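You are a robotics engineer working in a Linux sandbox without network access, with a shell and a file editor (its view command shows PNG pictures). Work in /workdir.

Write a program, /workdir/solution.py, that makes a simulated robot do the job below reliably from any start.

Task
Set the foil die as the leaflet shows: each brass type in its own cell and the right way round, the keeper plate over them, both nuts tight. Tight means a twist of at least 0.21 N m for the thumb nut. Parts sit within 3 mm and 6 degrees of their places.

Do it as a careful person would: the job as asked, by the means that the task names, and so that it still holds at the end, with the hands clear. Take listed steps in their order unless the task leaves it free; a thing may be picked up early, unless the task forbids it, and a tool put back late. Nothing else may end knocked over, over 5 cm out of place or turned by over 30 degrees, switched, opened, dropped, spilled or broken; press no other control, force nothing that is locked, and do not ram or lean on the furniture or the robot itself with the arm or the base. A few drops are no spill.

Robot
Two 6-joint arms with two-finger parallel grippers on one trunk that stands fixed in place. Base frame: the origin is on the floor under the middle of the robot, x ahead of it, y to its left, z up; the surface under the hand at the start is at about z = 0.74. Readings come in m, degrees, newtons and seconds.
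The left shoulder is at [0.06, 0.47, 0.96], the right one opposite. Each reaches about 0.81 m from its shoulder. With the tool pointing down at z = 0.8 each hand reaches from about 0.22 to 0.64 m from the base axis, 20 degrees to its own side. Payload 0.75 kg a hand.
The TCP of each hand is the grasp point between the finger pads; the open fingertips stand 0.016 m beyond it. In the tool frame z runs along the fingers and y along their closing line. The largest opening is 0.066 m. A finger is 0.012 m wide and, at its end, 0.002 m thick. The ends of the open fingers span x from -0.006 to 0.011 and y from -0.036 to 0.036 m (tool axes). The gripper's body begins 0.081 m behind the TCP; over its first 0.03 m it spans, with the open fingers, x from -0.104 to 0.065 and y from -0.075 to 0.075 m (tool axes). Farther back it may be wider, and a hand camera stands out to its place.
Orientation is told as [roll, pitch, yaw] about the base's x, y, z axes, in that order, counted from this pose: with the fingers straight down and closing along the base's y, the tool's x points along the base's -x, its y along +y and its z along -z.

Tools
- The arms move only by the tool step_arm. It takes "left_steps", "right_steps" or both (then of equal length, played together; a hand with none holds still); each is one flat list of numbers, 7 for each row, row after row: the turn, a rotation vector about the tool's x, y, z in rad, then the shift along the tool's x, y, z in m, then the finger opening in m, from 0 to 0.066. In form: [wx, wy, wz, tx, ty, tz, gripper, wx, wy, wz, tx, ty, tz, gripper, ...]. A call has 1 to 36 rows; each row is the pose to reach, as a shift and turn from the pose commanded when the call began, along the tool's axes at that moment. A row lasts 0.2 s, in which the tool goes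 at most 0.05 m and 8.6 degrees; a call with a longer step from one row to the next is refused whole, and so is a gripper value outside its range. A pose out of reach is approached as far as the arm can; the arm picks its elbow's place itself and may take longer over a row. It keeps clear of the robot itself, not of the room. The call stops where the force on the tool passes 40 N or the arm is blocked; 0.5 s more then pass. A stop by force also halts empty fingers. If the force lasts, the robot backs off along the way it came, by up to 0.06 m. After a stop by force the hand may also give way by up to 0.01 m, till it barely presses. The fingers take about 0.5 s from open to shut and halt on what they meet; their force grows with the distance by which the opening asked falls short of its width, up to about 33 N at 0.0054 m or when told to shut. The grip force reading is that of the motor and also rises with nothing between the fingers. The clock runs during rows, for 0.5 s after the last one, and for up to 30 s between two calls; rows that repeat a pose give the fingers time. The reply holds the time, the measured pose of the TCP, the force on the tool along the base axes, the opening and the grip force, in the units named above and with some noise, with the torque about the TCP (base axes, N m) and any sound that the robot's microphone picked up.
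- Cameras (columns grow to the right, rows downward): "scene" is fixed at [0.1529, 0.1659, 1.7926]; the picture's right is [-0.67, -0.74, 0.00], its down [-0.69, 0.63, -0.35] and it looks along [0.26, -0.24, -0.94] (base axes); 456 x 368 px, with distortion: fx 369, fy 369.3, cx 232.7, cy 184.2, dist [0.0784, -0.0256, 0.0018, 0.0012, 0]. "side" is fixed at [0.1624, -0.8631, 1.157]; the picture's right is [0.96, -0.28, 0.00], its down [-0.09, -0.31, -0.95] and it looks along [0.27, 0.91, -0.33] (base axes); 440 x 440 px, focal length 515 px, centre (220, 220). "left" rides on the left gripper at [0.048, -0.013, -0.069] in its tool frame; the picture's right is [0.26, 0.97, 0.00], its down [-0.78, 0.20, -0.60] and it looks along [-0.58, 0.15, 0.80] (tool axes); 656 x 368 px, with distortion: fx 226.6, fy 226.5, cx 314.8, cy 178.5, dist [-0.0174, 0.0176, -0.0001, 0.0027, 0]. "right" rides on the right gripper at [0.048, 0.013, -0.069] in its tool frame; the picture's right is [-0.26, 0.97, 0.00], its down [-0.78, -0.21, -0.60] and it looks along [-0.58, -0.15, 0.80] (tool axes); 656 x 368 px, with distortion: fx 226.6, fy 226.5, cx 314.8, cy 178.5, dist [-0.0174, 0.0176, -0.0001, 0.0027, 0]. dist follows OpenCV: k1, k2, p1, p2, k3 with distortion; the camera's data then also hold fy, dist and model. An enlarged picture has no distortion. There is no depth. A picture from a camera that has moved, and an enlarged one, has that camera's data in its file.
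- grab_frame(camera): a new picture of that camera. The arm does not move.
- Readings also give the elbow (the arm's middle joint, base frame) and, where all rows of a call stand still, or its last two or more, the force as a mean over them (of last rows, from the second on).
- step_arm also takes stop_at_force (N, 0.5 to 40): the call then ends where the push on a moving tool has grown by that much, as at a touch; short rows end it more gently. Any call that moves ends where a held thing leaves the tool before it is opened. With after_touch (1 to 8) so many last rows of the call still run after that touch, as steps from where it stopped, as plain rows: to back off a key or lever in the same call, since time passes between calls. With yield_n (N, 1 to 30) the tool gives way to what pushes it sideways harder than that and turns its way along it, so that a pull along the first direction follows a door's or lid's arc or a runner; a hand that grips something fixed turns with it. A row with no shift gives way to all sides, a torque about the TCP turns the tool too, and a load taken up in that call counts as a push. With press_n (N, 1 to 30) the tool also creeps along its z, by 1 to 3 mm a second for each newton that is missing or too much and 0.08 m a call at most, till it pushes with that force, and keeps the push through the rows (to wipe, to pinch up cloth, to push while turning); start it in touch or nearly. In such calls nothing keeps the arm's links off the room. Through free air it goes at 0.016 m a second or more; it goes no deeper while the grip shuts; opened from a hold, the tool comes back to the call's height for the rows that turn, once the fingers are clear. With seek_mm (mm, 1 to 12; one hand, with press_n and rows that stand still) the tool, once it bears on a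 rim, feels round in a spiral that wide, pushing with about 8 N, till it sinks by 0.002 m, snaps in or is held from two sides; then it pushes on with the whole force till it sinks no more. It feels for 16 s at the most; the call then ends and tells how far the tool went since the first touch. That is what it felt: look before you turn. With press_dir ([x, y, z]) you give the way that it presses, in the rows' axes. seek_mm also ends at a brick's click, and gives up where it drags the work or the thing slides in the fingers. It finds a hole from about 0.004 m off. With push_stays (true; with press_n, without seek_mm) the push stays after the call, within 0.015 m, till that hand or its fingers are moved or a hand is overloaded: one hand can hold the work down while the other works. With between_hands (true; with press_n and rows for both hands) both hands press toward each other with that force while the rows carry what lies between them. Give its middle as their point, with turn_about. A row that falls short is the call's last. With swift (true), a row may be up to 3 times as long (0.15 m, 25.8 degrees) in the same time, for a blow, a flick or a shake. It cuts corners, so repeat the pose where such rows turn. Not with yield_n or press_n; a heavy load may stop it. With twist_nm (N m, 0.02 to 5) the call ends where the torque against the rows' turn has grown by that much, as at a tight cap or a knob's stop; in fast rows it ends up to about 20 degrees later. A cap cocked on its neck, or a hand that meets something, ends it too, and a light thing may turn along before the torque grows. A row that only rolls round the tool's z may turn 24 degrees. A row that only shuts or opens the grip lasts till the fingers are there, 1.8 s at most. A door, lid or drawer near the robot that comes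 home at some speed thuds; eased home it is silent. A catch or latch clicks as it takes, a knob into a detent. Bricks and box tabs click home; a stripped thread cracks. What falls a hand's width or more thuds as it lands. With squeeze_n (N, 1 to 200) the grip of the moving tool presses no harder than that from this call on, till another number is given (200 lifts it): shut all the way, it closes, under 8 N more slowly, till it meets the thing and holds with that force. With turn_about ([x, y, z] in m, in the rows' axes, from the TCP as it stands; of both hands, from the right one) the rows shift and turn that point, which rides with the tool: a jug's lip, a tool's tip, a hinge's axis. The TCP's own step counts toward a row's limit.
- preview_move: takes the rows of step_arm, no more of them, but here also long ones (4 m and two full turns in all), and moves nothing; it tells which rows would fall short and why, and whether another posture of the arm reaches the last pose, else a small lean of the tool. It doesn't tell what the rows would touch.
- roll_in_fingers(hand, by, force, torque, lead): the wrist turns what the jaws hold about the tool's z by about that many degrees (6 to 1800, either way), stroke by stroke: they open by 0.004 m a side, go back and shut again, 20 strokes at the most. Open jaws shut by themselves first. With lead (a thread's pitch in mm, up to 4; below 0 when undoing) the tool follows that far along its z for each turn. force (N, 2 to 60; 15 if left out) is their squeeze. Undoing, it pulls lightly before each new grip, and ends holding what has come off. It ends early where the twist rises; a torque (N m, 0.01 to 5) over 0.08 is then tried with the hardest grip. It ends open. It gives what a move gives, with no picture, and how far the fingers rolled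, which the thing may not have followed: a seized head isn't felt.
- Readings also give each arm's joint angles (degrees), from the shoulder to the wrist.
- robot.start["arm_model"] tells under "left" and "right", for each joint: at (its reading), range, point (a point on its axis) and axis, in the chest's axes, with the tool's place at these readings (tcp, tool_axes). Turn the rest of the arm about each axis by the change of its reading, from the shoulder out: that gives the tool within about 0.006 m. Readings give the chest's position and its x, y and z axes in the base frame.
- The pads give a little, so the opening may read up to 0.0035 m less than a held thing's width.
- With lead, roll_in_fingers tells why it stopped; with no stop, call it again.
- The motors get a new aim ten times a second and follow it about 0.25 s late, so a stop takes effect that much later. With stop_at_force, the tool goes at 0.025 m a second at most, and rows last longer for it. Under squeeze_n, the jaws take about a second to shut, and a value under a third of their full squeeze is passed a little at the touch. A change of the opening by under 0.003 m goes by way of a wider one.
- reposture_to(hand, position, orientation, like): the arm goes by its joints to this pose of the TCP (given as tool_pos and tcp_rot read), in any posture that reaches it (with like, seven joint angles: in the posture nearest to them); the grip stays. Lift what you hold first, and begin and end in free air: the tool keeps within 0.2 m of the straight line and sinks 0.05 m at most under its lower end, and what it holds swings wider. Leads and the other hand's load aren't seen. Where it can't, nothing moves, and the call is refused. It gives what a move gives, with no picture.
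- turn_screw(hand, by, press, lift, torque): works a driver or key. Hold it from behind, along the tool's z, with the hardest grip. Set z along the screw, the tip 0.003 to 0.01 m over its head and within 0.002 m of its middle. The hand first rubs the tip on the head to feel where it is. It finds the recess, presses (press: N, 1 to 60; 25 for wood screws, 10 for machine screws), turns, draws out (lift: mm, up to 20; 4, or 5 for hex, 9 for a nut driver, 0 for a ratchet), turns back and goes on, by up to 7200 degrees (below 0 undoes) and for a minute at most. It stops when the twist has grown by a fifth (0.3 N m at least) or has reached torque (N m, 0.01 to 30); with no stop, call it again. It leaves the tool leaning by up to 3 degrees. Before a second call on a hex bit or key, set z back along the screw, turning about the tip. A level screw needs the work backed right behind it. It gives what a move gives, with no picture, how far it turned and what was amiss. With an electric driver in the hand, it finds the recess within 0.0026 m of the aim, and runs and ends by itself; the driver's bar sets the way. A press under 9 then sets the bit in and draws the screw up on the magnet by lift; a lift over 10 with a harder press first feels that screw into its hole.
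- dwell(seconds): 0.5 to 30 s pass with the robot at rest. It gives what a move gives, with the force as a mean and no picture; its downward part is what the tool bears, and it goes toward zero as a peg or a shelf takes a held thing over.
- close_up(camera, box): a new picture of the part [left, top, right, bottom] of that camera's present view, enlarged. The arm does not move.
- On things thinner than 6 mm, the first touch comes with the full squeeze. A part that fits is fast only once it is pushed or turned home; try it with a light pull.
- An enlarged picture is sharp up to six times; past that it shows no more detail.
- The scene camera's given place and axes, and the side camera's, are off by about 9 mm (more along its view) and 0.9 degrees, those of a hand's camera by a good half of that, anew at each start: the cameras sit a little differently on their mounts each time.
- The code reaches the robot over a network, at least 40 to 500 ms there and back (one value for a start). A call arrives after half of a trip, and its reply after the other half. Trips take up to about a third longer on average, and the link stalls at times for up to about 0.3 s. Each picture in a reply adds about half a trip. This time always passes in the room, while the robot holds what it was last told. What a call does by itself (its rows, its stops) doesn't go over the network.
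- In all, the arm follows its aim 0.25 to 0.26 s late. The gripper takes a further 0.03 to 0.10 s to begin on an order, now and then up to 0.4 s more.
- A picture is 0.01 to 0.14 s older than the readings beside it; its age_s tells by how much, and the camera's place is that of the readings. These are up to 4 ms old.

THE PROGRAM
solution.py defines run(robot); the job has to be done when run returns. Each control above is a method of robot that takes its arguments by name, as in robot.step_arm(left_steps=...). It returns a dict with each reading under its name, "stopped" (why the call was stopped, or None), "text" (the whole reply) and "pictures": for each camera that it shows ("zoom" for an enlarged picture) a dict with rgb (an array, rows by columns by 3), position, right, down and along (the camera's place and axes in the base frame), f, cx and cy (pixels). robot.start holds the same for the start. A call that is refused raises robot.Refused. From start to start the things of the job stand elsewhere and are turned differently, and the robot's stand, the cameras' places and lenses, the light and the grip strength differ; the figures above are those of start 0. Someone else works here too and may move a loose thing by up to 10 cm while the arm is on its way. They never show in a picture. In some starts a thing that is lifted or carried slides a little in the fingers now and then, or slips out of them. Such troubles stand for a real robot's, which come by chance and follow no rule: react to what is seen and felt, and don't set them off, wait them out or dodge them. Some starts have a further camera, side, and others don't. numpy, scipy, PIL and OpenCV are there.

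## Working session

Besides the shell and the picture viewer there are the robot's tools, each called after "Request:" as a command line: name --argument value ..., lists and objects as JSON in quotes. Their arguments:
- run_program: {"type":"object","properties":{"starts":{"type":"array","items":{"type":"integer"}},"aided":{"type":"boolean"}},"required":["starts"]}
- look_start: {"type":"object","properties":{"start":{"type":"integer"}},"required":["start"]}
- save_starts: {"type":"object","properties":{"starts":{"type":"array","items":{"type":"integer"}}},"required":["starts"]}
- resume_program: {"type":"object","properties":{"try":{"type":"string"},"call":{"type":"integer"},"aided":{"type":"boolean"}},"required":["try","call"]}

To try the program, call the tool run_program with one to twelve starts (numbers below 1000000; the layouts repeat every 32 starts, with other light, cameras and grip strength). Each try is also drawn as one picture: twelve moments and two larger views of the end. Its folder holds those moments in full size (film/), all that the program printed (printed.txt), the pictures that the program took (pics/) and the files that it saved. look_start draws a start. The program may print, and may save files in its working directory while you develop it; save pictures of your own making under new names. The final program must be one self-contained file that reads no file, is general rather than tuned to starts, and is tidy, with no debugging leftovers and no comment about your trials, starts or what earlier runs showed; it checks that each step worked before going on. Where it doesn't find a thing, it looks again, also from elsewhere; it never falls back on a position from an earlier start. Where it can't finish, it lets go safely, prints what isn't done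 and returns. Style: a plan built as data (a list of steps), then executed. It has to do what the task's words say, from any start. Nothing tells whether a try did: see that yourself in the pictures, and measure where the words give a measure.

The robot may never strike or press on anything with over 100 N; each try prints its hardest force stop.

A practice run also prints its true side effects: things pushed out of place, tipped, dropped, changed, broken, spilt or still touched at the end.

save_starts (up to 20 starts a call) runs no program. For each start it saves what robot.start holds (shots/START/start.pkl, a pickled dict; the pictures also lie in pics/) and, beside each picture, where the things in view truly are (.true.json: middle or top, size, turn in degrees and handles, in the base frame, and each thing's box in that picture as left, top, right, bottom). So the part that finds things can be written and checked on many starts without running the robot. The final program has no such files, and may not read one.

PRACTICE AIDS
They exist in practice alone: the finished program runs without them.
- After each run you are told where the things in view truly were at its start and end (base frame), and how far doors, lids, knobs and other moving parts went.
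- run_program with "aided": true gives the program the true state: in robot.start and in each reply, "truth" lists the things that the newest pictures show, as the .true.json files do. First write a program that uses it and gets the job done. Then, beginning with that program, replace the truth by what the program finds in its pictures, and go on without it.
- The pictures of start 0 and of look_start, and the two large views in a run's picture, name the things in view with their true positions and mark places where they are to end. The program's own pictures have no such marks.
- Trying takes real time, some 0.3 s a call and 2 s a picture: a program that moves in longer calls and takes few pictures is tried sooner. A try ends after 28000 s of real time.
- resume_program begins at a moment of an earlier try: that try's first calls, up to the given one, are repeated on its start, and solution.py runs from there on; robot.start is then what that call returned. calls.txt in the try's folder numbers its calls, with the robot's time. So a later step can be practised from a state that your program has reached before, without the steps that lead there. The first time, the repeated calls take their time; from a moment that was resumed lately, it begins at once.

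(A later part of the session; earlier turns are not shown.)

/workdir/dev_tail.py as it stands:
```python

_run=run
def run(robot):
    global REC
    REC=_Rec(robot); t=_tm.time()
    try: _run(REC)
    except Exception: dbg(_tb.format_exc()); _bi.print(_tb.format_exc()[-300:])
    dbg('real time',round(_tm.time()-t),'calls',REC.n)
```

```bash
cd /workdir && ls && wc -l src/*.py && cat build.py && cat whole.py stress.py && cat src/60_bench.py
```

```text
__pycache__
build.py
dc.py
dev_head.py
dev_tail.py
devlib.py
diefit.pkl
dies.pkl
e1.py
e10.py
e11.py
e12.py
e13.py
e14.py
e15.py
e16.py
e17.py
e18.py
e19.py
e2.py
e20.py
e3.py
e3_.py
e4.py
e5.py
e6.py
e7.py
e8.py
e9.py
ed.py
exp.py
glyphs.pkl
kin.py
kv.py
lg.sh
lib.py
lib2.py
m1.py
m10.py
m11.py
m12.py
m2.py
m3.py
m4.py
m5.py
m6.py
m7.py
m8.py
m9.py
meas.py
nf.py
nv.py
ov.py
pics
polys.pkl
rec.py
runs
shots
slips.py
solution.py
src
src_024
st.py
start0
stats.py
stress.py
sv.py
t1.py
t10.py
t11.py
t12.py
t13.py
t14.py
t15.py
t16.py
t17.py
t18.py
t19.py
t2.py
t20.py
t21.py
t22.py
t23.py
t3.py
t4.py
t5.py
t6.py
t7.py
t8.py
t9.py
tq.py
tr.py
v
vis.py
whole.py
    96 src/10_geometry.py
   285 src/20_arm.py
   201 src/30_view.py
    35 src/40_die.py
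   111 src/45_type.py
    55 src/47_keeper_nut.py
   207 src/48_parts.py
    44 src/50_calibration.py
   302 src/60_bench.py
   353 src/70_types.py
   173 src/80_keeper.py
   131 src/85_nuts.py
    84 src/90_plan.py
  2077 total
import glob,sys
src=''.join(open(f).read() for f in sorted(glob.glob('/workdir/src/[0-9]*.py')))
open('/workdir/lib.py','w').write(src)
if len(sys.argv)>1:
    open('/workdir/solution.py','w').write(src+open('/workdir/dev_head.py').read()+open(sys.argv[1]).read()+open('/workdir/dev_tail.py').read())


_rng=np.random.default_rng(int(_tm.time()*1000)%100000)
_timer=[None]; _dropped={}
_lift=Handling.lift
def lift(self,arm):
    p=self.load; k=id(p); _timer[0]=None
    chance={Type:.4,Nut:.7,Keeper:.6}[type(p)]
    if k not in _dropped:
        _dropped[k]=_rng.random()<chance
        if _dropped[k]: _timer[0]=[1.3+_rng.uniform(0,1)**1.3*7,self]
    _lift(self,arm)
Handling.lift=lift
_send=Arm.send
def send(self,aims,**o):
    t=_timer[0]
    if t is None or t[1].load is None or self.opening: return _send(self,aims,**o)
    if t[0]>.2*len(aims):
        t[0]-=.2*len(aims)+.5; return _send(self,aims,**o)
    k=max(1,int(t[0]/.2)); _timer[0]=None
    _send(self,list(aims[:k]))
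    self.opening=self.reading('opening')+.012; _send(self,[self.aim]*3)
    dbg('DROP',t[1].load.name,'call',REC.n,self.tool()[:3,3]*1000)
    self.opening=0; _send(self,[self.aim]*3)
    self.reply=dict(self.reply,stopped='dropped')
Arm.send=send
# ---------------------------------------------------------------- the bench

HOVER = 0.05
TABLE_MIDDLE, TABLE_HALF = np.array([0.48, 0]), np.array([0.3, 0.62])
PLATFORM = ((-0.5, -1, 0), (0.175, 1, 0.85))
BOARD, BOARD_SLANT = ((0, -0.215, 0), (0.1, 0.215, 0.33)), 24 * DEG


class Obstacles:
    """Boxes, each given with the pose of its body."""

    def __init__(self, bodies):
        boxes = [(pose, np.array(box)) for pose, boxes in bodies for box in boxes]
        self.inverses = inv(np.array([pose @ shift(*box.mean(0)) for pose, box in boxes]))
        self.halves = np.array([(box[1] - box[0]) / 2 for _, box in boxes])

    def gap(self, points):
        """The least distance of these points from any box."""
        local = points @ self.inverses[:, :3, :3].transpose(0, 2, 1) + self.inverses[:, None, :3, 3]
        beyond = abs(local) - self.halves[:, None]
        return (norm(np.maximum(beyond, 0), axis=2) + np.minimum(beyond.max(2), 0)).min()


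class Bench:
    """What is known of the bench, and the looks and free moves that all steps share."""

    def __init__(self, robot):
        self.robot = robot
        self.arms = [Arm(robot, side) for side in SIGN]
        self.scene = camera_pose(robot.start["pictures"]["scene"])
        self.platform = np.eye(4)
        self.fixed = [(self.platform, [PLATFORM, ((-1, -1, 0), (2, 1, TABLE))])]
        self.die, self.board, self.spots = None, None, []
        self.types = [Type(glyph, TABLE_MIDDLE + cell) for glyph, cell in zip(SETTING, CELLS)]
        self.nuts = [Nut("nut", TABLE_MIDDLE + stud) for stud in STUDS]
        self.keeper = Keeper("keeper", TABLE_MIDDLE)
        self.working, self.shunned = None, []
        self.load, self.grip, self.hold, self.origin = None, None, None, None

    def lying(self, but=None):
        """The parts whose places are known and that no hand holds."""
        return [part for part in self.types + self.nuts + [self.keeper]
                if part.pose is not None and part not in (but, self.load)]

    def obstacles(self, but=None):
        """All that stands in a hand's way but this part; the keeper's rack counts with the keeper."""
        fixed = [(pose, boxes) for pose, boxes in self.fixed if but is not self.keeper or boxes != [RACK]]
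        return Obstacles(fixed + [(part.pose, part.boxes) for part in self.lying(but)])

    def nearer_arm(self, point):
        return min(self.arms, key=lambda arm: norm(arm.shoulder - point))

    def park(self, arm):
        q = arm.joints(shift(0.3, 0.58 * SIGN[arm.side], 0.95) @ leaning(0, 10 * DEG))
        if self.board is None:
            arm.reposture(q)
        else:
            self.travel(arm, q)
        self.working = None

    def clear_hands(self):
        if self.working:
            self.park(self.working)

    def travel(self, arm, q):
        """Swings an arm to joint angles in an arc that clears everything; the other arm makes room first."""
        if q is None:
            raise Trouble(f"beyond the {arm.side} arm's reach")
        if self.working is not arm:
            self.clear_hands()
        self.working = arm
        points, obstacles = hand_points(max(arm.opening, 0.02)), self.obstacles()
        if self.load:
            points = np.vstack([points, carry(inv(self.hold), self.load.points)])
        need = min(0.025, *(obstacles.gap(carry(arm.tool(end), points)) - 0.002 for end in (arm.q, q)))
        for rise in (0, 2, 4, 7, 11, 16, 23, 32):
            path = arm.arc(q, rise * DEG)
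            if all(obstacles.gap(carry(arm.tool(way), points)) > need for way in path):
                return arm.follow(path, hold=2)
        raise Trouble(f"no free way for the {arm.side} arm")

    def postures(self, arm, target, distances, room):
        """Joint angles for looking at a target from above that leave the open hand this much room."""
        obstacles = self.obstacles()
        return np.array([q for q, slant in arm.viewpoints(target, distances)
                         if slant < 52 * DEG and obstacles.gap(carry(arm.tool(q), hand_points(OPEN))) > room])

    def views_round(self, points, margin, distances):
        """Pictures of these points from above and from two more sides, by the nearer hand."""
        target = np.reshape(points, (-1, 3)).mean(0)
        arm = self.nearer_arm(target)
        postures = self.postures(arm, target, distances, 0.04)
        if not len(postures):
            return []
        rays = np.array([arm.camera(q)[:3, 3] - target for q in postures])
        effort = 2 * norm(rays, axis=1) - 2 * arm.in_sight(points, postures)
        rays /= norm(rays, axis=1)[:, None]
        views, gain, arm.opening = [], 2 * rays[:, 2], OPEN
        for _ in range(3):
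            k = np.argmax(gain - effort - 0.08 * norm(postures - arm.q, axis=1))
            gain = np.minimum(gain, norm(rays - rays[k], axis=1))
            self.travel(arm, postures[k])
            views.append(arm.look(points, margin))
        return views

    def overlook(self, points=None, margin=0.0):
        """A picture from the scene camera, enlarged round these points."""
        box = View(self.robot.start["pictures"]["scene"], self.scene).box_round(points, margin)
        return View(self.robot.close_up(camera="scene", box=box)["pictures"]["zoom"], self.scene)

    def lookouts(self):
        """Ways to see the whole bench: the scene camera, and then each hand's camera from high above."""
        yield self.overlook
        for arm in self.arms:
            self.clear_hands()
            self.working = arm
            arm.reposture(arm.joints(shift(0.4, 0.15 * SIGN[arm.side], 1.05) @ leaning(0, 25 * DEG, np.pi / 2 * SIGN[arm.side])))
            yield arm.look

    def mask_types(self, view):
        """Marks the types that are set as hiding what lies behind them."""
        for part in self.types:
            if part.done:
                view.hide(carry(part.pose, part.points))
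        return view

    def look_at(self, arm, part, margin):
        """A picture of a part from a hand's camera, with the parts before it marked as hiding."""
        view = arm.look(carry(part.pose, part.points), margin)
        for other in self.lying(part):
            if other is not self.keeper and view.distance(other.pose) < view.distance(part.pose):
                view.hide(carry(other.pose, other.points))
        return view


class Finding(Bench):
    """Finding the things, and calibrating the arms on the die."""

    def find_die(self):
        """Parks the arms and finds the die from above; all places then count from this die."""
        for arm in self.arms:
            self.park(arm)
        top, cell = TABLE + DIE_HEIGHT, 0.004
        for look in self.lookouts():
            rough = match_turned(look(), "red", flat(*TABLE_MIDDLE, top), (0.25, 0.45), cell, die_template(cell),
                                 np.arange(-20, 21, 4) * DEG, border=50)[0][1]
            view = look(carry(rough, DIE_CORNERS), 0.03)
            fit = search_die(view, rough, 0.03, np.arange(-4, 5, 2) * DEG, (1,))
            if fit.share > 0.5:
                self.die = flat(*view.on_level(view.pixels(fit.pose[:3, 3]), top), yaw_of(fit.pose))
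                if not self.working:
                    self.scene = frame(pos=(self.die - fit.pose)[:3, 3]) @ self.scene
                self.keeper.near = carry(self.die, (0.15, 0, 0))[:2]
                return
        raise Trouble("the die is not found")

    def find_keeper(self):
        self.clear_hands()
        top = TABLE + RAIL_HEIGHT + KEEPER_THICKNESS
        for look, room in ((look, room) for look in self.lookouts() for room in (0.08, 0.16, 0.25)):
            guess = flat(*self.keeper.near, top)
            rough = search_keeper(look(guess[:3, 3], 0.1 + room), guess, room, np.arange(-40, 41, 4) * DEG).pose
            view = self.mask_types(look(carry(rough, self.keeper.points), 0.015))
            fit = search_keeper(view, rough, 0.012, (-0.03, 0, 0.03), spread(5, 5, 3, 3))
            dbg('find keeper', fit.count, round(fit.share, 2), mmdeg(fit.pose))
            if fit.share > 0.35 and fit.count > 70:
                self.keeper.pose = flat(*view.on_level(view.pixels(fit.pose[:3, 3]), top), yaw_of(fit.pose))
                return
        raise Trouble("the keeper is not found")

    def find_leaflet(self):
        """The leaflet's board leans back behind the keeper; its lower edge gives its place."""
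        cell = 0.003
        template = drawing((0.018, 0.25), cell, 0, [(rectangle(0.05, 0, 0.05, BOARD[1][1]), 1)])
        guess = flat(*carry(self.die, (0.27, 0, 0))[:2], TABLE, yaw_of(self.die))
        for look in self.lookouts():
            score, foot = match_turned(look(), "red", guess, (0.1, 0.42), cell, template, np.arange(-6, 7) * DEG, border=50)[0]
            dbg('leaflet', score, mmdeg(foot))
            if score > 0.8:
                self.board = foot @ turn(1, BOARD_SLANT)
                rack = flat(*self.keeper.pose[:2, 3], TABLE, yaw_of(self.keeper.pose))
                self.fixed += [(self.die, DIE_BOXES), (self.board, [BOARD]), (rack, [RACK])]
                return
        raise Trouble("the leaflet is not found")

    def calibrate(self, arm):
        """Views the empty die from very different postures, and fits an arm's errors to what is seen."""
        self.park(arm)
        calibrate_fingers(arm)
        postures = self.postures(arm, self.die[:3, 3], (0.2, 0.28), 0.06)
        chosen = [postures[np.argmin(norm(postures - arm.q, axis=1))]]
        while len(chosen) < 10:
            apart = norm((postures[:, None] - chosen) * (3, 2, 2, 1, 1, 0.4), axis=2).min(1)
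            chosen.append(postures[np.argmax(apart)])
        sightings, misfits = [], np.zeros(0)
        while chosen:
            self.travel(arm, chosen.pop(int(np.argmin([abs(q - arm.q).sum() for q in chosen]))))
            view = arm.look(carry(self.die, DIE_CORNERS), 0.03 if len(sightings) < 3 else 0.008)
            fit = fit_die(view, [self.die])
            if len(sightings) < 3 or fit.share < 0.7:
                fit = search_die(view, fit.pose if fit.share > 0.6 else self.die, 0.07, np.arange(-12, 13, 3) * DEG, (0.92, 1, 1.08))
            dbg('die', arm.side, fit.count, round(fit.share, 2), mmdeg(inv(self.die) @ fit.pose))
            if fit.share > 0.6 and fit.count > 100:
                sightings.append(sighting(arm, view, fit))
                misfits = fit_joints(arm, self.die, sightings)
        dbg('misfit', misfits, arm.errors * np.repeat([1000, 1 / DEG, 1 / DEG, 1 / DEG, 1000, 1 / DEG], 3))
        if (misfits < 4).sum() < 7:
            arm.set_errors(np.zeros(18))
            raise Trouble(f"the {arm.side} camera's views of the die do not agree")
        self.platform[:2, 3] = np.mean([each.errors[:2] for each in self.arms], 0)

    def bright_spots(self, view):
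        """Places on the open mat where something small stands out, the clearest first."""
        cell = 0.002
        red = view.plan("red", flat(*TABLE_MIDDLE, TABLE + 0.02), TABLE_HALF, cell, border=100)
        red = np.log(cv2.GaussianBlur(red, (0, 0), 3) + 5)
        lift = red - cv2.morphologyEx(red, cv2.MORPH_OPEN, np.ones((25, 25)))
        rows, columns = np.nonzero((lift == cv2.dilate(lift, np.ones((13, 13)))) & (lift > 0.15))
        order = np.argsort(-lift[rows, columns])
        spots = np.column_stack([columns, rows])[order] * cell - TABLE_HALF + TABLE_MIDDLE
        fixed = Obstacles(self.fixed[1:])
        view.hide(carry(self.board, box_corners(*BOARD)))
        return [spot for spot in spots
                if fixed.gap(np.array([[*spot, TABLE + 0.008]])) > 0.002 and view.sees(view.pixels([*spot, TABLE + 0.02]))]

    def survey(self):
        """Finds from above the types and nuts that stand on the mat, and notes the spots that show something else."""
        self.clear_hands()
        spots, found, self.spots = self.bright_spots(self.overlook()), [], []
        while spots:
            view = self.overlook(np.array([*spots[0], TABLE]), 0.02)
            shown = [k == 0 or view.sees(view.pixels([*spot, TABLE + 0.02]), rim=0.03 * view.f / view.distance(self.die))
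                     for k, spot in enumerate(spots)]
            for spot in itertools.compress(spots, shown):
                score, name, fit = read_type(view, flat(*spot, TABLE), 0.014)
                if score < 0.8:
                    name, (score, fit) = "nut", self.nuts[0].read(view, flat(*spot, TABLE), 0.014)
                dbg('spot', spot * 1000, name, round(score, 2), round(fit.share, 2), fit.pose[:3, 3] * 1000)
                if score < 0.8:
                    self.spots.append(spot)
                elif all(norm(fit.pose[:3, 3] - pose[:3, 3]) > 0.012 for _, pose in found):
                    found.append((name, fit.pose))
            spots = [spot for spot, seen in zip(spots, shown) if not seen]
        loose = [part for part in self.types + self.nuts if not part.done]
        for part in loose:
            part.lose()
        pairs = [(part, pose) for part in loose for name, pose in found if name == part.name]
        for part, pose in sorted(pairs, key=lambda pair: norm(pair[0].near - pair[1][:2, 3])):
            if part.pose is None and not any(other.pose is pose for other in loose):
                part.pose = pose

    def lookalikes(self, part):
        """The corners of the known things that have this part's colour."""
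        known = [carry(other.pose, other.points) for other in self.lying(part)
                 if other is not self.keeper and (part in self.nuts or other in self.types)]
        if part in self.nuts:
            known += [carry(self.board, box_corners(*BOARD))] + [carry(self.die, DIE_CORNERS)] * (not self.keeper.done)
        return known

    def search_at(self, part, place, room):
        """The score and pose of what looks most like this part near a place, as a hand sees it from three sides."""
        views = self.views_round(place + MIDDLE, 0.04, (0.17, 0.22, 0.3))
        if not views:
            return 0, None
        score, pose = search_part(views, part, place, room, self.lookalikes(part))
        dbg('search', part.name, place * 1000, 'score', round(score), 'tilt', round(tilt_of(pose) / DEG), part.footing(pose) * 1000)
        for view in views: keep('search ' + part.name, view, pose)
        if score > FAINT and part in self.types and tilt_of(pose) < DEG:
            likeness, glyph, fit = read_type(views[0], pose, 0.005)
            dbg('  read', glyph, round(likeness, 2))
            if likeness > part.sure and glyph == part.name:
                return max(score, CLEAR + 1), fit.pose
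            if likeness > part.sure:
                for other in [other for other in self.types if other.name == glyph and other.pose is None][:1]:
                    other.pose = fit.pose
                return 0, None
        return score, pose

    def inspect(self, part):
        """Sees how a small part rests, about where it is thought to be."""
        score, pose = self.search_at(part, part.footing(part.pose), 0.02)
        if score < FAINT:
            part.lose()
            raise Trouble(f"the {part.name} is not where it was")
        part.pose = pose

    def hunt(self, part):
        """Searches with the hands for a small part: at unexplained spots, and all round where it last was."""
        steps = np.arange(-4, 5) * 0.06
        grid = [place for place in part.near + list(itertools.product(steps, steps))
                if (abs(place - TABLE_MIDDLE) < TABLE_HALF).all()]
        places = sorted([(norm(place - part.near) - bonus, *place) for group, bonus in ((self.spots, 0.15), (grid, 0))
                         for place in group])
        best = 0, None
        for k, (_, x, y) in enumerate(places[:45]):
            best = max(best, self.search_at(part, np.array([x, y, TABLE + 0.01]), 0.033), key=lambda find: find[0])
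            if best[0] > max(FAINT, CLEAR - 4 * k):
                part.pose = best[1]
                return
        raise Trouble(f"the {part.name} is not found")
```

```bash
cd /workdir && cat src/10_geometry.py src/20_arm.py
```

```text
import collections
import contextlib
import functools
import itertools

import cv2
import numpy as np
from numpy.linalg import inv, norm
from scipy.spatial.transform import Rotation

MM = 1e-3
DEG = np.pi / 180
UP = np.array([0.0, 0.0, 1.0])
TABLE = 0.74


class Trouble(Exception):
    """A step did not work."""


# ---------------------------------------------------------------- geometry

def frame(rot=None, pos=(0, 0, 0)):
    m = np.eye(4)
    if rot is not None:
        m[:3, :3] = rot
    m[:3, 3] = pos
    return m


def shift(x=0.0, y=0.0, z=0.0):
    return frame(pos=(x, y, z))


def turn(axis, angle):
    """The frame turned about axis 0, 1 or 2."""
    m = np.eye(4)
    i, j = (axis + 1) % 3, (axis + 2) % 3
    m[i, i] = m[j, j] = np.cos(angle)
    m[j, i] = np.sin(angle)
    m[i, j] = -m[j, i]
    return m


def flat(x, y, z, yaw=0.0):
    return shift(x, y, z) @ turn(2, yaw)


def yaw_of(m):
    return np.arctan2(m[1, 0], m[0, 0])


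def tilt_of(m):
    return np.arccos(np.clip(m[2, 2], -1, 1))


def wrap(angle):
    return (angle + np.pi) % (2 * np.pi) - np.pi


def from_twist(v):
    return frame(cv2.Rodrigues(np.array(v[3:], float))[0], v[:3])


def to_twist(m):
    return np.r_[m[:3, 3], Rotation.from_matrix(m[:3, :3]).as_rotvec()]


def carry(m, points):
    return np.asarray(points) @ m[:3, :3].T + m[:3, 3]


def blend(a, b, part):
    return a @ from_twist(to_twist(inv(a) @ b) * part)


def alike(a, b, distance, angle):
    step = to_twist(inv(a) @ b)
    return norm(step[:3]) < distance and norm(step[3:]) < angle


def box_corners(low, high):
    return np.array([[x, y, z] for x in (low[0], high[0]) for y in (low[1], high[1])
                     for z in (low[2], high[2])], float)


def least_squares(residual, x, rounds, soft=None):
    """Gauss-Newton; residuals well beyond `soft` count less and less."""
    for k in range(rounds):
        r = residual(x)
        jac = np.column_stack([(residual(x + 1e-6 * e) - r) * 1e6 for e in np.eye(len(x))])
        w = 1 / (1 + (r / soft) ** 2) if soft and k > 1 else np.ones(len(r))
        x = x - np.linalg.solve(jac.T @ (jac * w[:, None]), jac.T @ (w * r))
    return x


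# ---------------------------------------------------------------- the arms

FINGERS_DOWN = turn(1, np.pi)
UPPER_ARM, ELBOW_SET, FOREARM, HAND = np.hypot(0.3, 0.06), np.arctan2(0.06, 0.3), 0.3, 0.1997
JOINT_LOW = np.array([-175, -104, 14, -175, 4, -175]) * DEG
JOINT_HIGH = np.array([175, 70, 160, 175, 126, 175]) * DEG
JOINT_SPARE = np.array([3, 1.5, 11, 60, 6, 3]) * DEG
STIFFNESS = np.array([43, 200, 300, 30, 40, 10])
OPEN = 0.066
TIP = shift(0.004, 0, 0.016)
SIGN = {"left": 1, "right": -1}


def forward(side, q):
    """The TCP's pose for six joint angles."""
    s = SIGN[side]
    return (shift(0.06, 0.47 * s, 0.96) @ turn(2, -s * q[0]) @ turn(1, q[1]) @ shift(0.06, 0, 0.3)
            @ turn(1, q[2]) @ shift(z=FOREARM) @ turn(2, -s * q[3]) @ turn(1, q[4])
            @ turn(2, -s * q[5]) @ shift(z=HAND))


def backward(side, pose):
    """The joint angles, elbow up, for a pose of the TCP; None beyond reach."""
    s = SIGN[side]
    w = pose[:3, 3] - pose[:3, 2] * HAND - (0.06, 0.47 * s, 0.96)
    c = (w @ w - UPPER_ARM ** 2 - FOREARM ** 2) / (2 * UPPER_ARM * FOREARM)
    if abs(c) > 1:
        return None
    bend = np.arccos(c)
    lean = np.arctan2(np.hypot(w[0], w[1]), w[2]) - np.arctan2(FOREARM * np.sin(bend), UPPER_ARM + FOREARM * c)
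    swing = np.arctan2(w[1], w[0])
    r = turn(1, -lean - bend) @ turn(2, -swing) @ pose
    return np.array([-s * swing, lean - ELBOW_SET, bend + ELBOW_SET, -s * np.arctan2(r[1, 2], r[0, 2]),
                     np.arccos(np.clip(r[2, 2], -1, 1)), -s * np.arctan2(r[2, 1], -r[2, 0])])


def upper_limits(q):
    """The joints' upper limits; a stretched arm must keep its shoulder off the robot's own platform."""
    limits = JOINT_HIGH.copy()
    limits[1] = min(limits[1], 56.6 * DEG + 0.085 * q[0] + 0.24 * q[2])
    return limits


def camera_pose(picture):
    u, _, v = np.linalg.svd(np.column_stack([picture[k] for k in ("right", "down", "along")]))
    return frame(u @ v, picture["position"])


def finger_points(opening):
    """Cross-sections of both fingers in the tool frame, from the tip up."""
    sections = [(0.016, -0.001, 0.009, 0, 0.0016), (0.008, -0.0036, 0.0107, 0.0007, 0.005),
                (0, -0.0062, 0.0124, 0.0014, 0.0083), (-0.016, -0.0115, 0.0155, 0.0028, 0.015),
                (-0.033, -0.019, 0.019, 0.003, 0.022), (-0.05, -0.03, 0.027, 0.003, 0.026),
                (-0.065, -0.025, 0.025, 0.003, 0.026)]
    one = np.array([[[x, opening / 2 + y, z] for x in (x0, (x0 + x1) / 2, x1) for y in (y0, y1)]
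                    for z, x0, x1, y0, y1 in sections])
    return np.array([one, one * (1, -1, 1)])


HAND_BODY = np.array([[x, y, -0.066] for x in (-0.03, 0.03) for y in np.linspace(-0.077, 0.077, 9)]
                     + [[x, y, z] for x, z in ((0.048, -0.064), (0.065, -0.078)) for y in (-0.026, 0, 0.026)]
                     + [[x, y, z] for x, z in ((-0.07, -0.1), (-0.105, -0.085), (-0.122, -0.115), (-0.08, -0.14))
                        for y in (-0.03, 0, 0.03)])


@functools.lru_cache(None)
def hand_points(opening):
    """Points all over the hand, in the tool frame."""
    fingers = finger_points(opening)
    between = [fingers[:, :-1] * part + fingers[:, 1:] * (1 - part) for part in (1, 0.5)]
    return np.vstack([points.reshape(-1, 3) for points in between] + [HAND_BODY])


def leaning(heading, lean, roll=0.0):
    """The tool with its fingers slanting toward `heading`; without roll its camera is on the lower side."""
    return turn(2, heading) @ turn(1, -lean) @ FINGERS_DOWN @ turn(2, roll)


class Arm:
    """One arm: its calibrated model, and moves that allow for the joints' friction.

    Joint angles are always those that the motors read; poses are true ones.
    """

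    def __init__(self, robot, side):
        self.robot, self.side = robot, side
        self.reply = robot.start
        self.opening = OPEN
        self.shoulder = np.array([0.06, 0.47 * SIGN[side], 0.96])
        seen = camera_pose(robot.start["pictures"][side])
        self.told_mount = frame((inv(self.read_pose()) @ seen)[:3, :3], (0.0478, -0.0127 * SIGN[side], -0.0691))
        self.told_offset = frame(pos=self.read_pose()[:3, 3] - (seen @ inv(self.told_mount))[:3, 3])
        self.errors = np.zeros(18)
        self.base, self.mount, self.tool_in_camera = np.eye(4), self.told_mount, inv(self.told_mount)
        self.q = self.aim = backward(side, self.read_pose())
        self.lag = np.array([[0.15, -0.3, 0.2, 0.15, 0.15, 0.2], [-0.15, -2.7, -0.6, -0.15, -0.3, -0.2]]) * DEG
        self.lag_samples = np.zeros((2, 6))
        self.weight = 0.0

    def read_pose(self):
        rot = Rotation.from_euler("xyz", self.reply[self.side + "_tcp_rot"], degrees=True).as_matrix()
        return frame(rot, self.reply[self.side + "_tool_pos"]) @ FINGERS_DOWN

    def reading(self, name):
        return self.reply[f"{self.side}_{name}"]

    def set_errors(self, errors):
        """Six numbers each for the shoulder's place, the joints' zeros and the camera's mount."""
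        shoulder = frame(pos=self.shoulder)
        self.errors = errors
        self.base = shoulder @ from_twist(errors[:6]) @ inv(shoulder)
        self.mount = self.told_mount @ from_twist(errors[12:])

    def camera(self, q):
        return self.base @ forward(self.side, q + self.errors[6:12]) @ self.mount

    def tool(self, q=None):
        return self.camera(self.q if q is None else q) @ self.tool_in_camera

    def nominal(self, pose):
        """The pose that an arm without errors would have where this one has its tool at `pose`."""
        return inv(self.base) @ pose @ inv(self.mount @ self.tool_in_camera)

    def stretch(self, pose):
        """The distance from the shoulder to the wrist."""
        return norm(carry(self.nominal(pose), (0, 0, -HAND)) - self.shoulder)

    def joints(self, pose, spare=1.0):
        """The joint angles for a pose of the tool; None if they are not well within their ranges."""
        q = backward(self.side, self.nominal(pose))
        if q is None:
            return None
        q = q - self.errors[6:12]
        q[5] = wrap(q[5])
        inside = (q > JOINT_LOW + spare * JOINT_SPARE) & (q < upper_limits(q) - spare * JOINT_SPARE)
        return q if inside.all() else None

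    def note(self, reply):
        self.reply = reply
        q = backward(self.side, self.read_pose())
        self.q = np.delete(self.reading("joint angles"), 2) * DEG if q is None else q

    def reposture(self, q):
        """Goes to these joint angles by an absolute order, so that the commanded pose is known."""
        pose = forward(self.side, q)
        angles = Rotation.from_matrix((pose @ FINGERS_DOWN)[:3, :3]).as_euler("xyz", degrees=True)
        self.note(self.robot.reposture_to(hand=self.side, position=pose[:3, 3].tolist(), orientation=angles.tolist(),
                                          like=np.insert(q / DEG, 2, 0).tolist()))
        self.aim = q

    def take_stock(self):
        """After a stop the commanded pose is unknown: orders the arm to stay where it is."""
        try:
            self.reposture(self.rest_aim(self.q))
        except self.robot.Refused:
            self.aim = self.q

    def send(self, aims, **options):
        """Plays rows of commanded joint angles; rows are added where a step would be too long."""
        poses = [(self.aim, forward(self.side, self.aim))]
        for aim in np.clip(aims, JOINT_LOW + 0.1 * DEG, JOINT_HIGH - 0.1 * DEG):
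            last, pose = poses[-1]
            step = to_twist(inv(pose) @ forward(self.side, aim))
            count = int(max(norm(step[:3]) / 0.042, norm(step[3:]) / (7.5 * DEG))) + 1
            for k in range(1, count + 1):
                between = last + (aim - last) * k / count
                poses.append((between, forward(self.side, between)))
        for first in range(1, len(poses), 36):
            start, rows = inv(poses[first - 1][1]), []
            for self.aim, pose in poses[first:first + 36]:
                step = to_twist(start @ pose)
                rows += [*step[3:].tolist(), *step[:3].tolist(), float(self.opening)]
            self.note(self.robot.step_arm(**{self.side + "_steps": rows}, **options))
            if self.reply["stopped"]:
                return

    def load_factor(self, q):
        """The shoulder's friction grows as the arm reaches out."""
        reach = UPPER_ARM * np.sin(q[1] + ELBOW_SET) + FOREARM * np.sin(q[1] + q[2])
        return np.array([1, np.clip(reach / 0.56, 0.45, 1.1), 1, 1, 1, 1])

    def sag(self, q):
        """How far the joints give under the weight in the hand."""
        if not self.weight:
            return 0
        heights = np.array([(forward(self.side, q + 1e-4 * e) @ TIP)[2, 3] for e in np.eye(7, 6)])
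        return self.weight * (heights[:6] - heights[6]) * 1e4 / STIFFNESS

    def rest_aim(self, q):
        """The command under which friction holds the joints at q."""
        return q + self.lag.mean(0) * self.load_factor(q) + self.sag(q)

    def follow(self, path, hold=4, free=True):
        """Runs along joint angles, leading each joint by its friction lag, which moves in free air teach."""
        aims, last = [], self.q
        heading = np.zeros(6)
        for q in path:
            heading = np.where(abs(q - last) > 0.02 * DEG, np.sign(q - last), heading)
            lag = np.where(heading > 0, self.lag[0], np.where(heading < 0, self.lag[1], self.lag.mean(0)))
            aims.append(q + lag * self.load_factor(q) + self.sag(q))
            last = q
        far = abs(last - self.q) > 0.15 * DEG
        before = self.q
        self.send(aims + [aims[-1]] * hold + [self.rest_aim(last)] * free)
        note('follow', self.side, before, last, aims[-1], heading, self.q, hold, free, self.opening, self.reading("opening"), len(path))
        if self.reply["stopped"]:
            self.take_stock()
            raise Trouble(f"the {self.side} arm was stopped")
        if free and hold and norm((self.tool(last) - self.tool())[:3, 3]) < 0.012:
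            for row, went in enumerate((far & (heading > 0), far & (heading < 0))):
                self.lag_samples[row] += went
                gain = np.maximum(0.25, 1.5 / (self.lag_samples[row] + 0.5))
                self.lag[row] += went * gain * np.clip(last - self.q, -DEG, DEG) / self.load_factor(last)

    def arc(self, q, rise=0.0):
        """A path to joint angles that eases in and out, with the shoulder raised by `rise` half way."""
        travel = norm(forward(self.side, q)[:3, 3] - forward(self.side, self.q)[:3, 3]) + 0.6 * rise
        count = int(max(travel / 0.026, abs(q - self.q).sum() / (10 * DEG), abs(q - self.q).max() / (5.5 * DEG))) + 2
        part = np.linspace(0, 1, count + 1)[1:]
        path = self.q + np.outer(part - 0.1 * np.sin(2 * np.pi * part), q - self.q)
        return path + np.outer(np.sin(np.pi * part), (0, -rise, 0.4 * rise, 0, 0, 0))

    def line(self, poses, step=0.004, start=None):
        """Joint angles along straight lines through these poses."""
        path, last = [], self.tool() if start is None else start
        for pose in poses:
            move = to_twist(inv(last) @ pose)
            count = int(max(norm(move[:3]) / step, norm(move[3:]) / (step * 8))) + 1
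            path += [self.joints(blend(last, pose, k / count), spare=0) for k in range(1, count + 1)]
            last = pose
        if any(q is None for q in path):
            raise Trouble(f"beyond the {self.side} arm's reach")
        return path

    def glide(self, *poses, step=0.004, hold=4, free=True):
        self.follow(self.line(poses, step), hold, free)

    def settle(self, pose, within, tries=3):
        """Corrects until the fingertips are this near to their place."""
        for _ in range(tries):
            if norm((self.tool() @ TIP - pose @ TIP)[:3, 3]) < within:
                return
            self.glide(pose, step=0.01)

    def set_opening(self, opening, **options):
        """Works the fingers while the arm rests."""
        self.opening = opening
        self.send([self.rest_aim(self.q)] * 3, **options)

    def heading(self, point):
        return np.arctan2(point[1] - self.shoulder[1], point[0] - self.shoulder[0])

    def viewpoints(self, target, distances):
        """Joint angles that put the target between the open fingers in the picture, each with the view's slant."""
        for lean, aside, roll, down in itertools.product((-10, 5, 20, 35), (-20, 0, 20), range(-150, 151, 30), (-0.4, 0)):
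            tool = turn(2, self.heading(target)) @ turn(0, aside * DEG) @ leaning(0, lean * DEG, roll * DEG)
            camera = tool @ inv(self.tool_in_camera)
            ray = camera[:3, :3] @ (0, down, 1) / np.hypot(down, 1)
            for distance in distances:
                q = self.joints(frame(tool[:3, :3], target - distance * ray - camera[:3, 3]), spare=1.3)
                if q is not None:
                    yield q, np.arccos(-ray[2])

    def view(self, picture, opening):
        """A picture from the hand's camera as a view from where it is now, with the fingers marked as hiding."""
        view = View(picture, self.camera(self.q))
        for finger in finger_points(opening):
            for k in range(len(finger) - 1):
                view.hide(carry(self.tool(), finger[k:k + 2].reshape(-1, 3)))
        return view

    def in_sight(self, points, postures):
        """For each set of joint angles, the share of these points that the open hand's camera shows."""
        view = self.view(self.robot.start["pictures"][self.side], OPEN)
        return np.array([view.sees(view.pixels(carry(view.pose @ inv(self.camera(q)), points))).mean() for q in postures])

    def look(self, points=None, margin=0.0):
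        """A picture from the hand's camera, enlarged round these points."""
        box = View(self.robot.start["pictures"][self.side], self.camera(self.q)).box_round(points, margin)
        picture = self.robot.close_up(camera=self.side, box=box)["pictures"]["zoom"]
        q = backward(self.side, self.told_offset @ camera_pose(picture) @ inv(self.told_mount))
        self.q = self.q if q is None else q
        return self.view(picture, self.reading("opening"))
```

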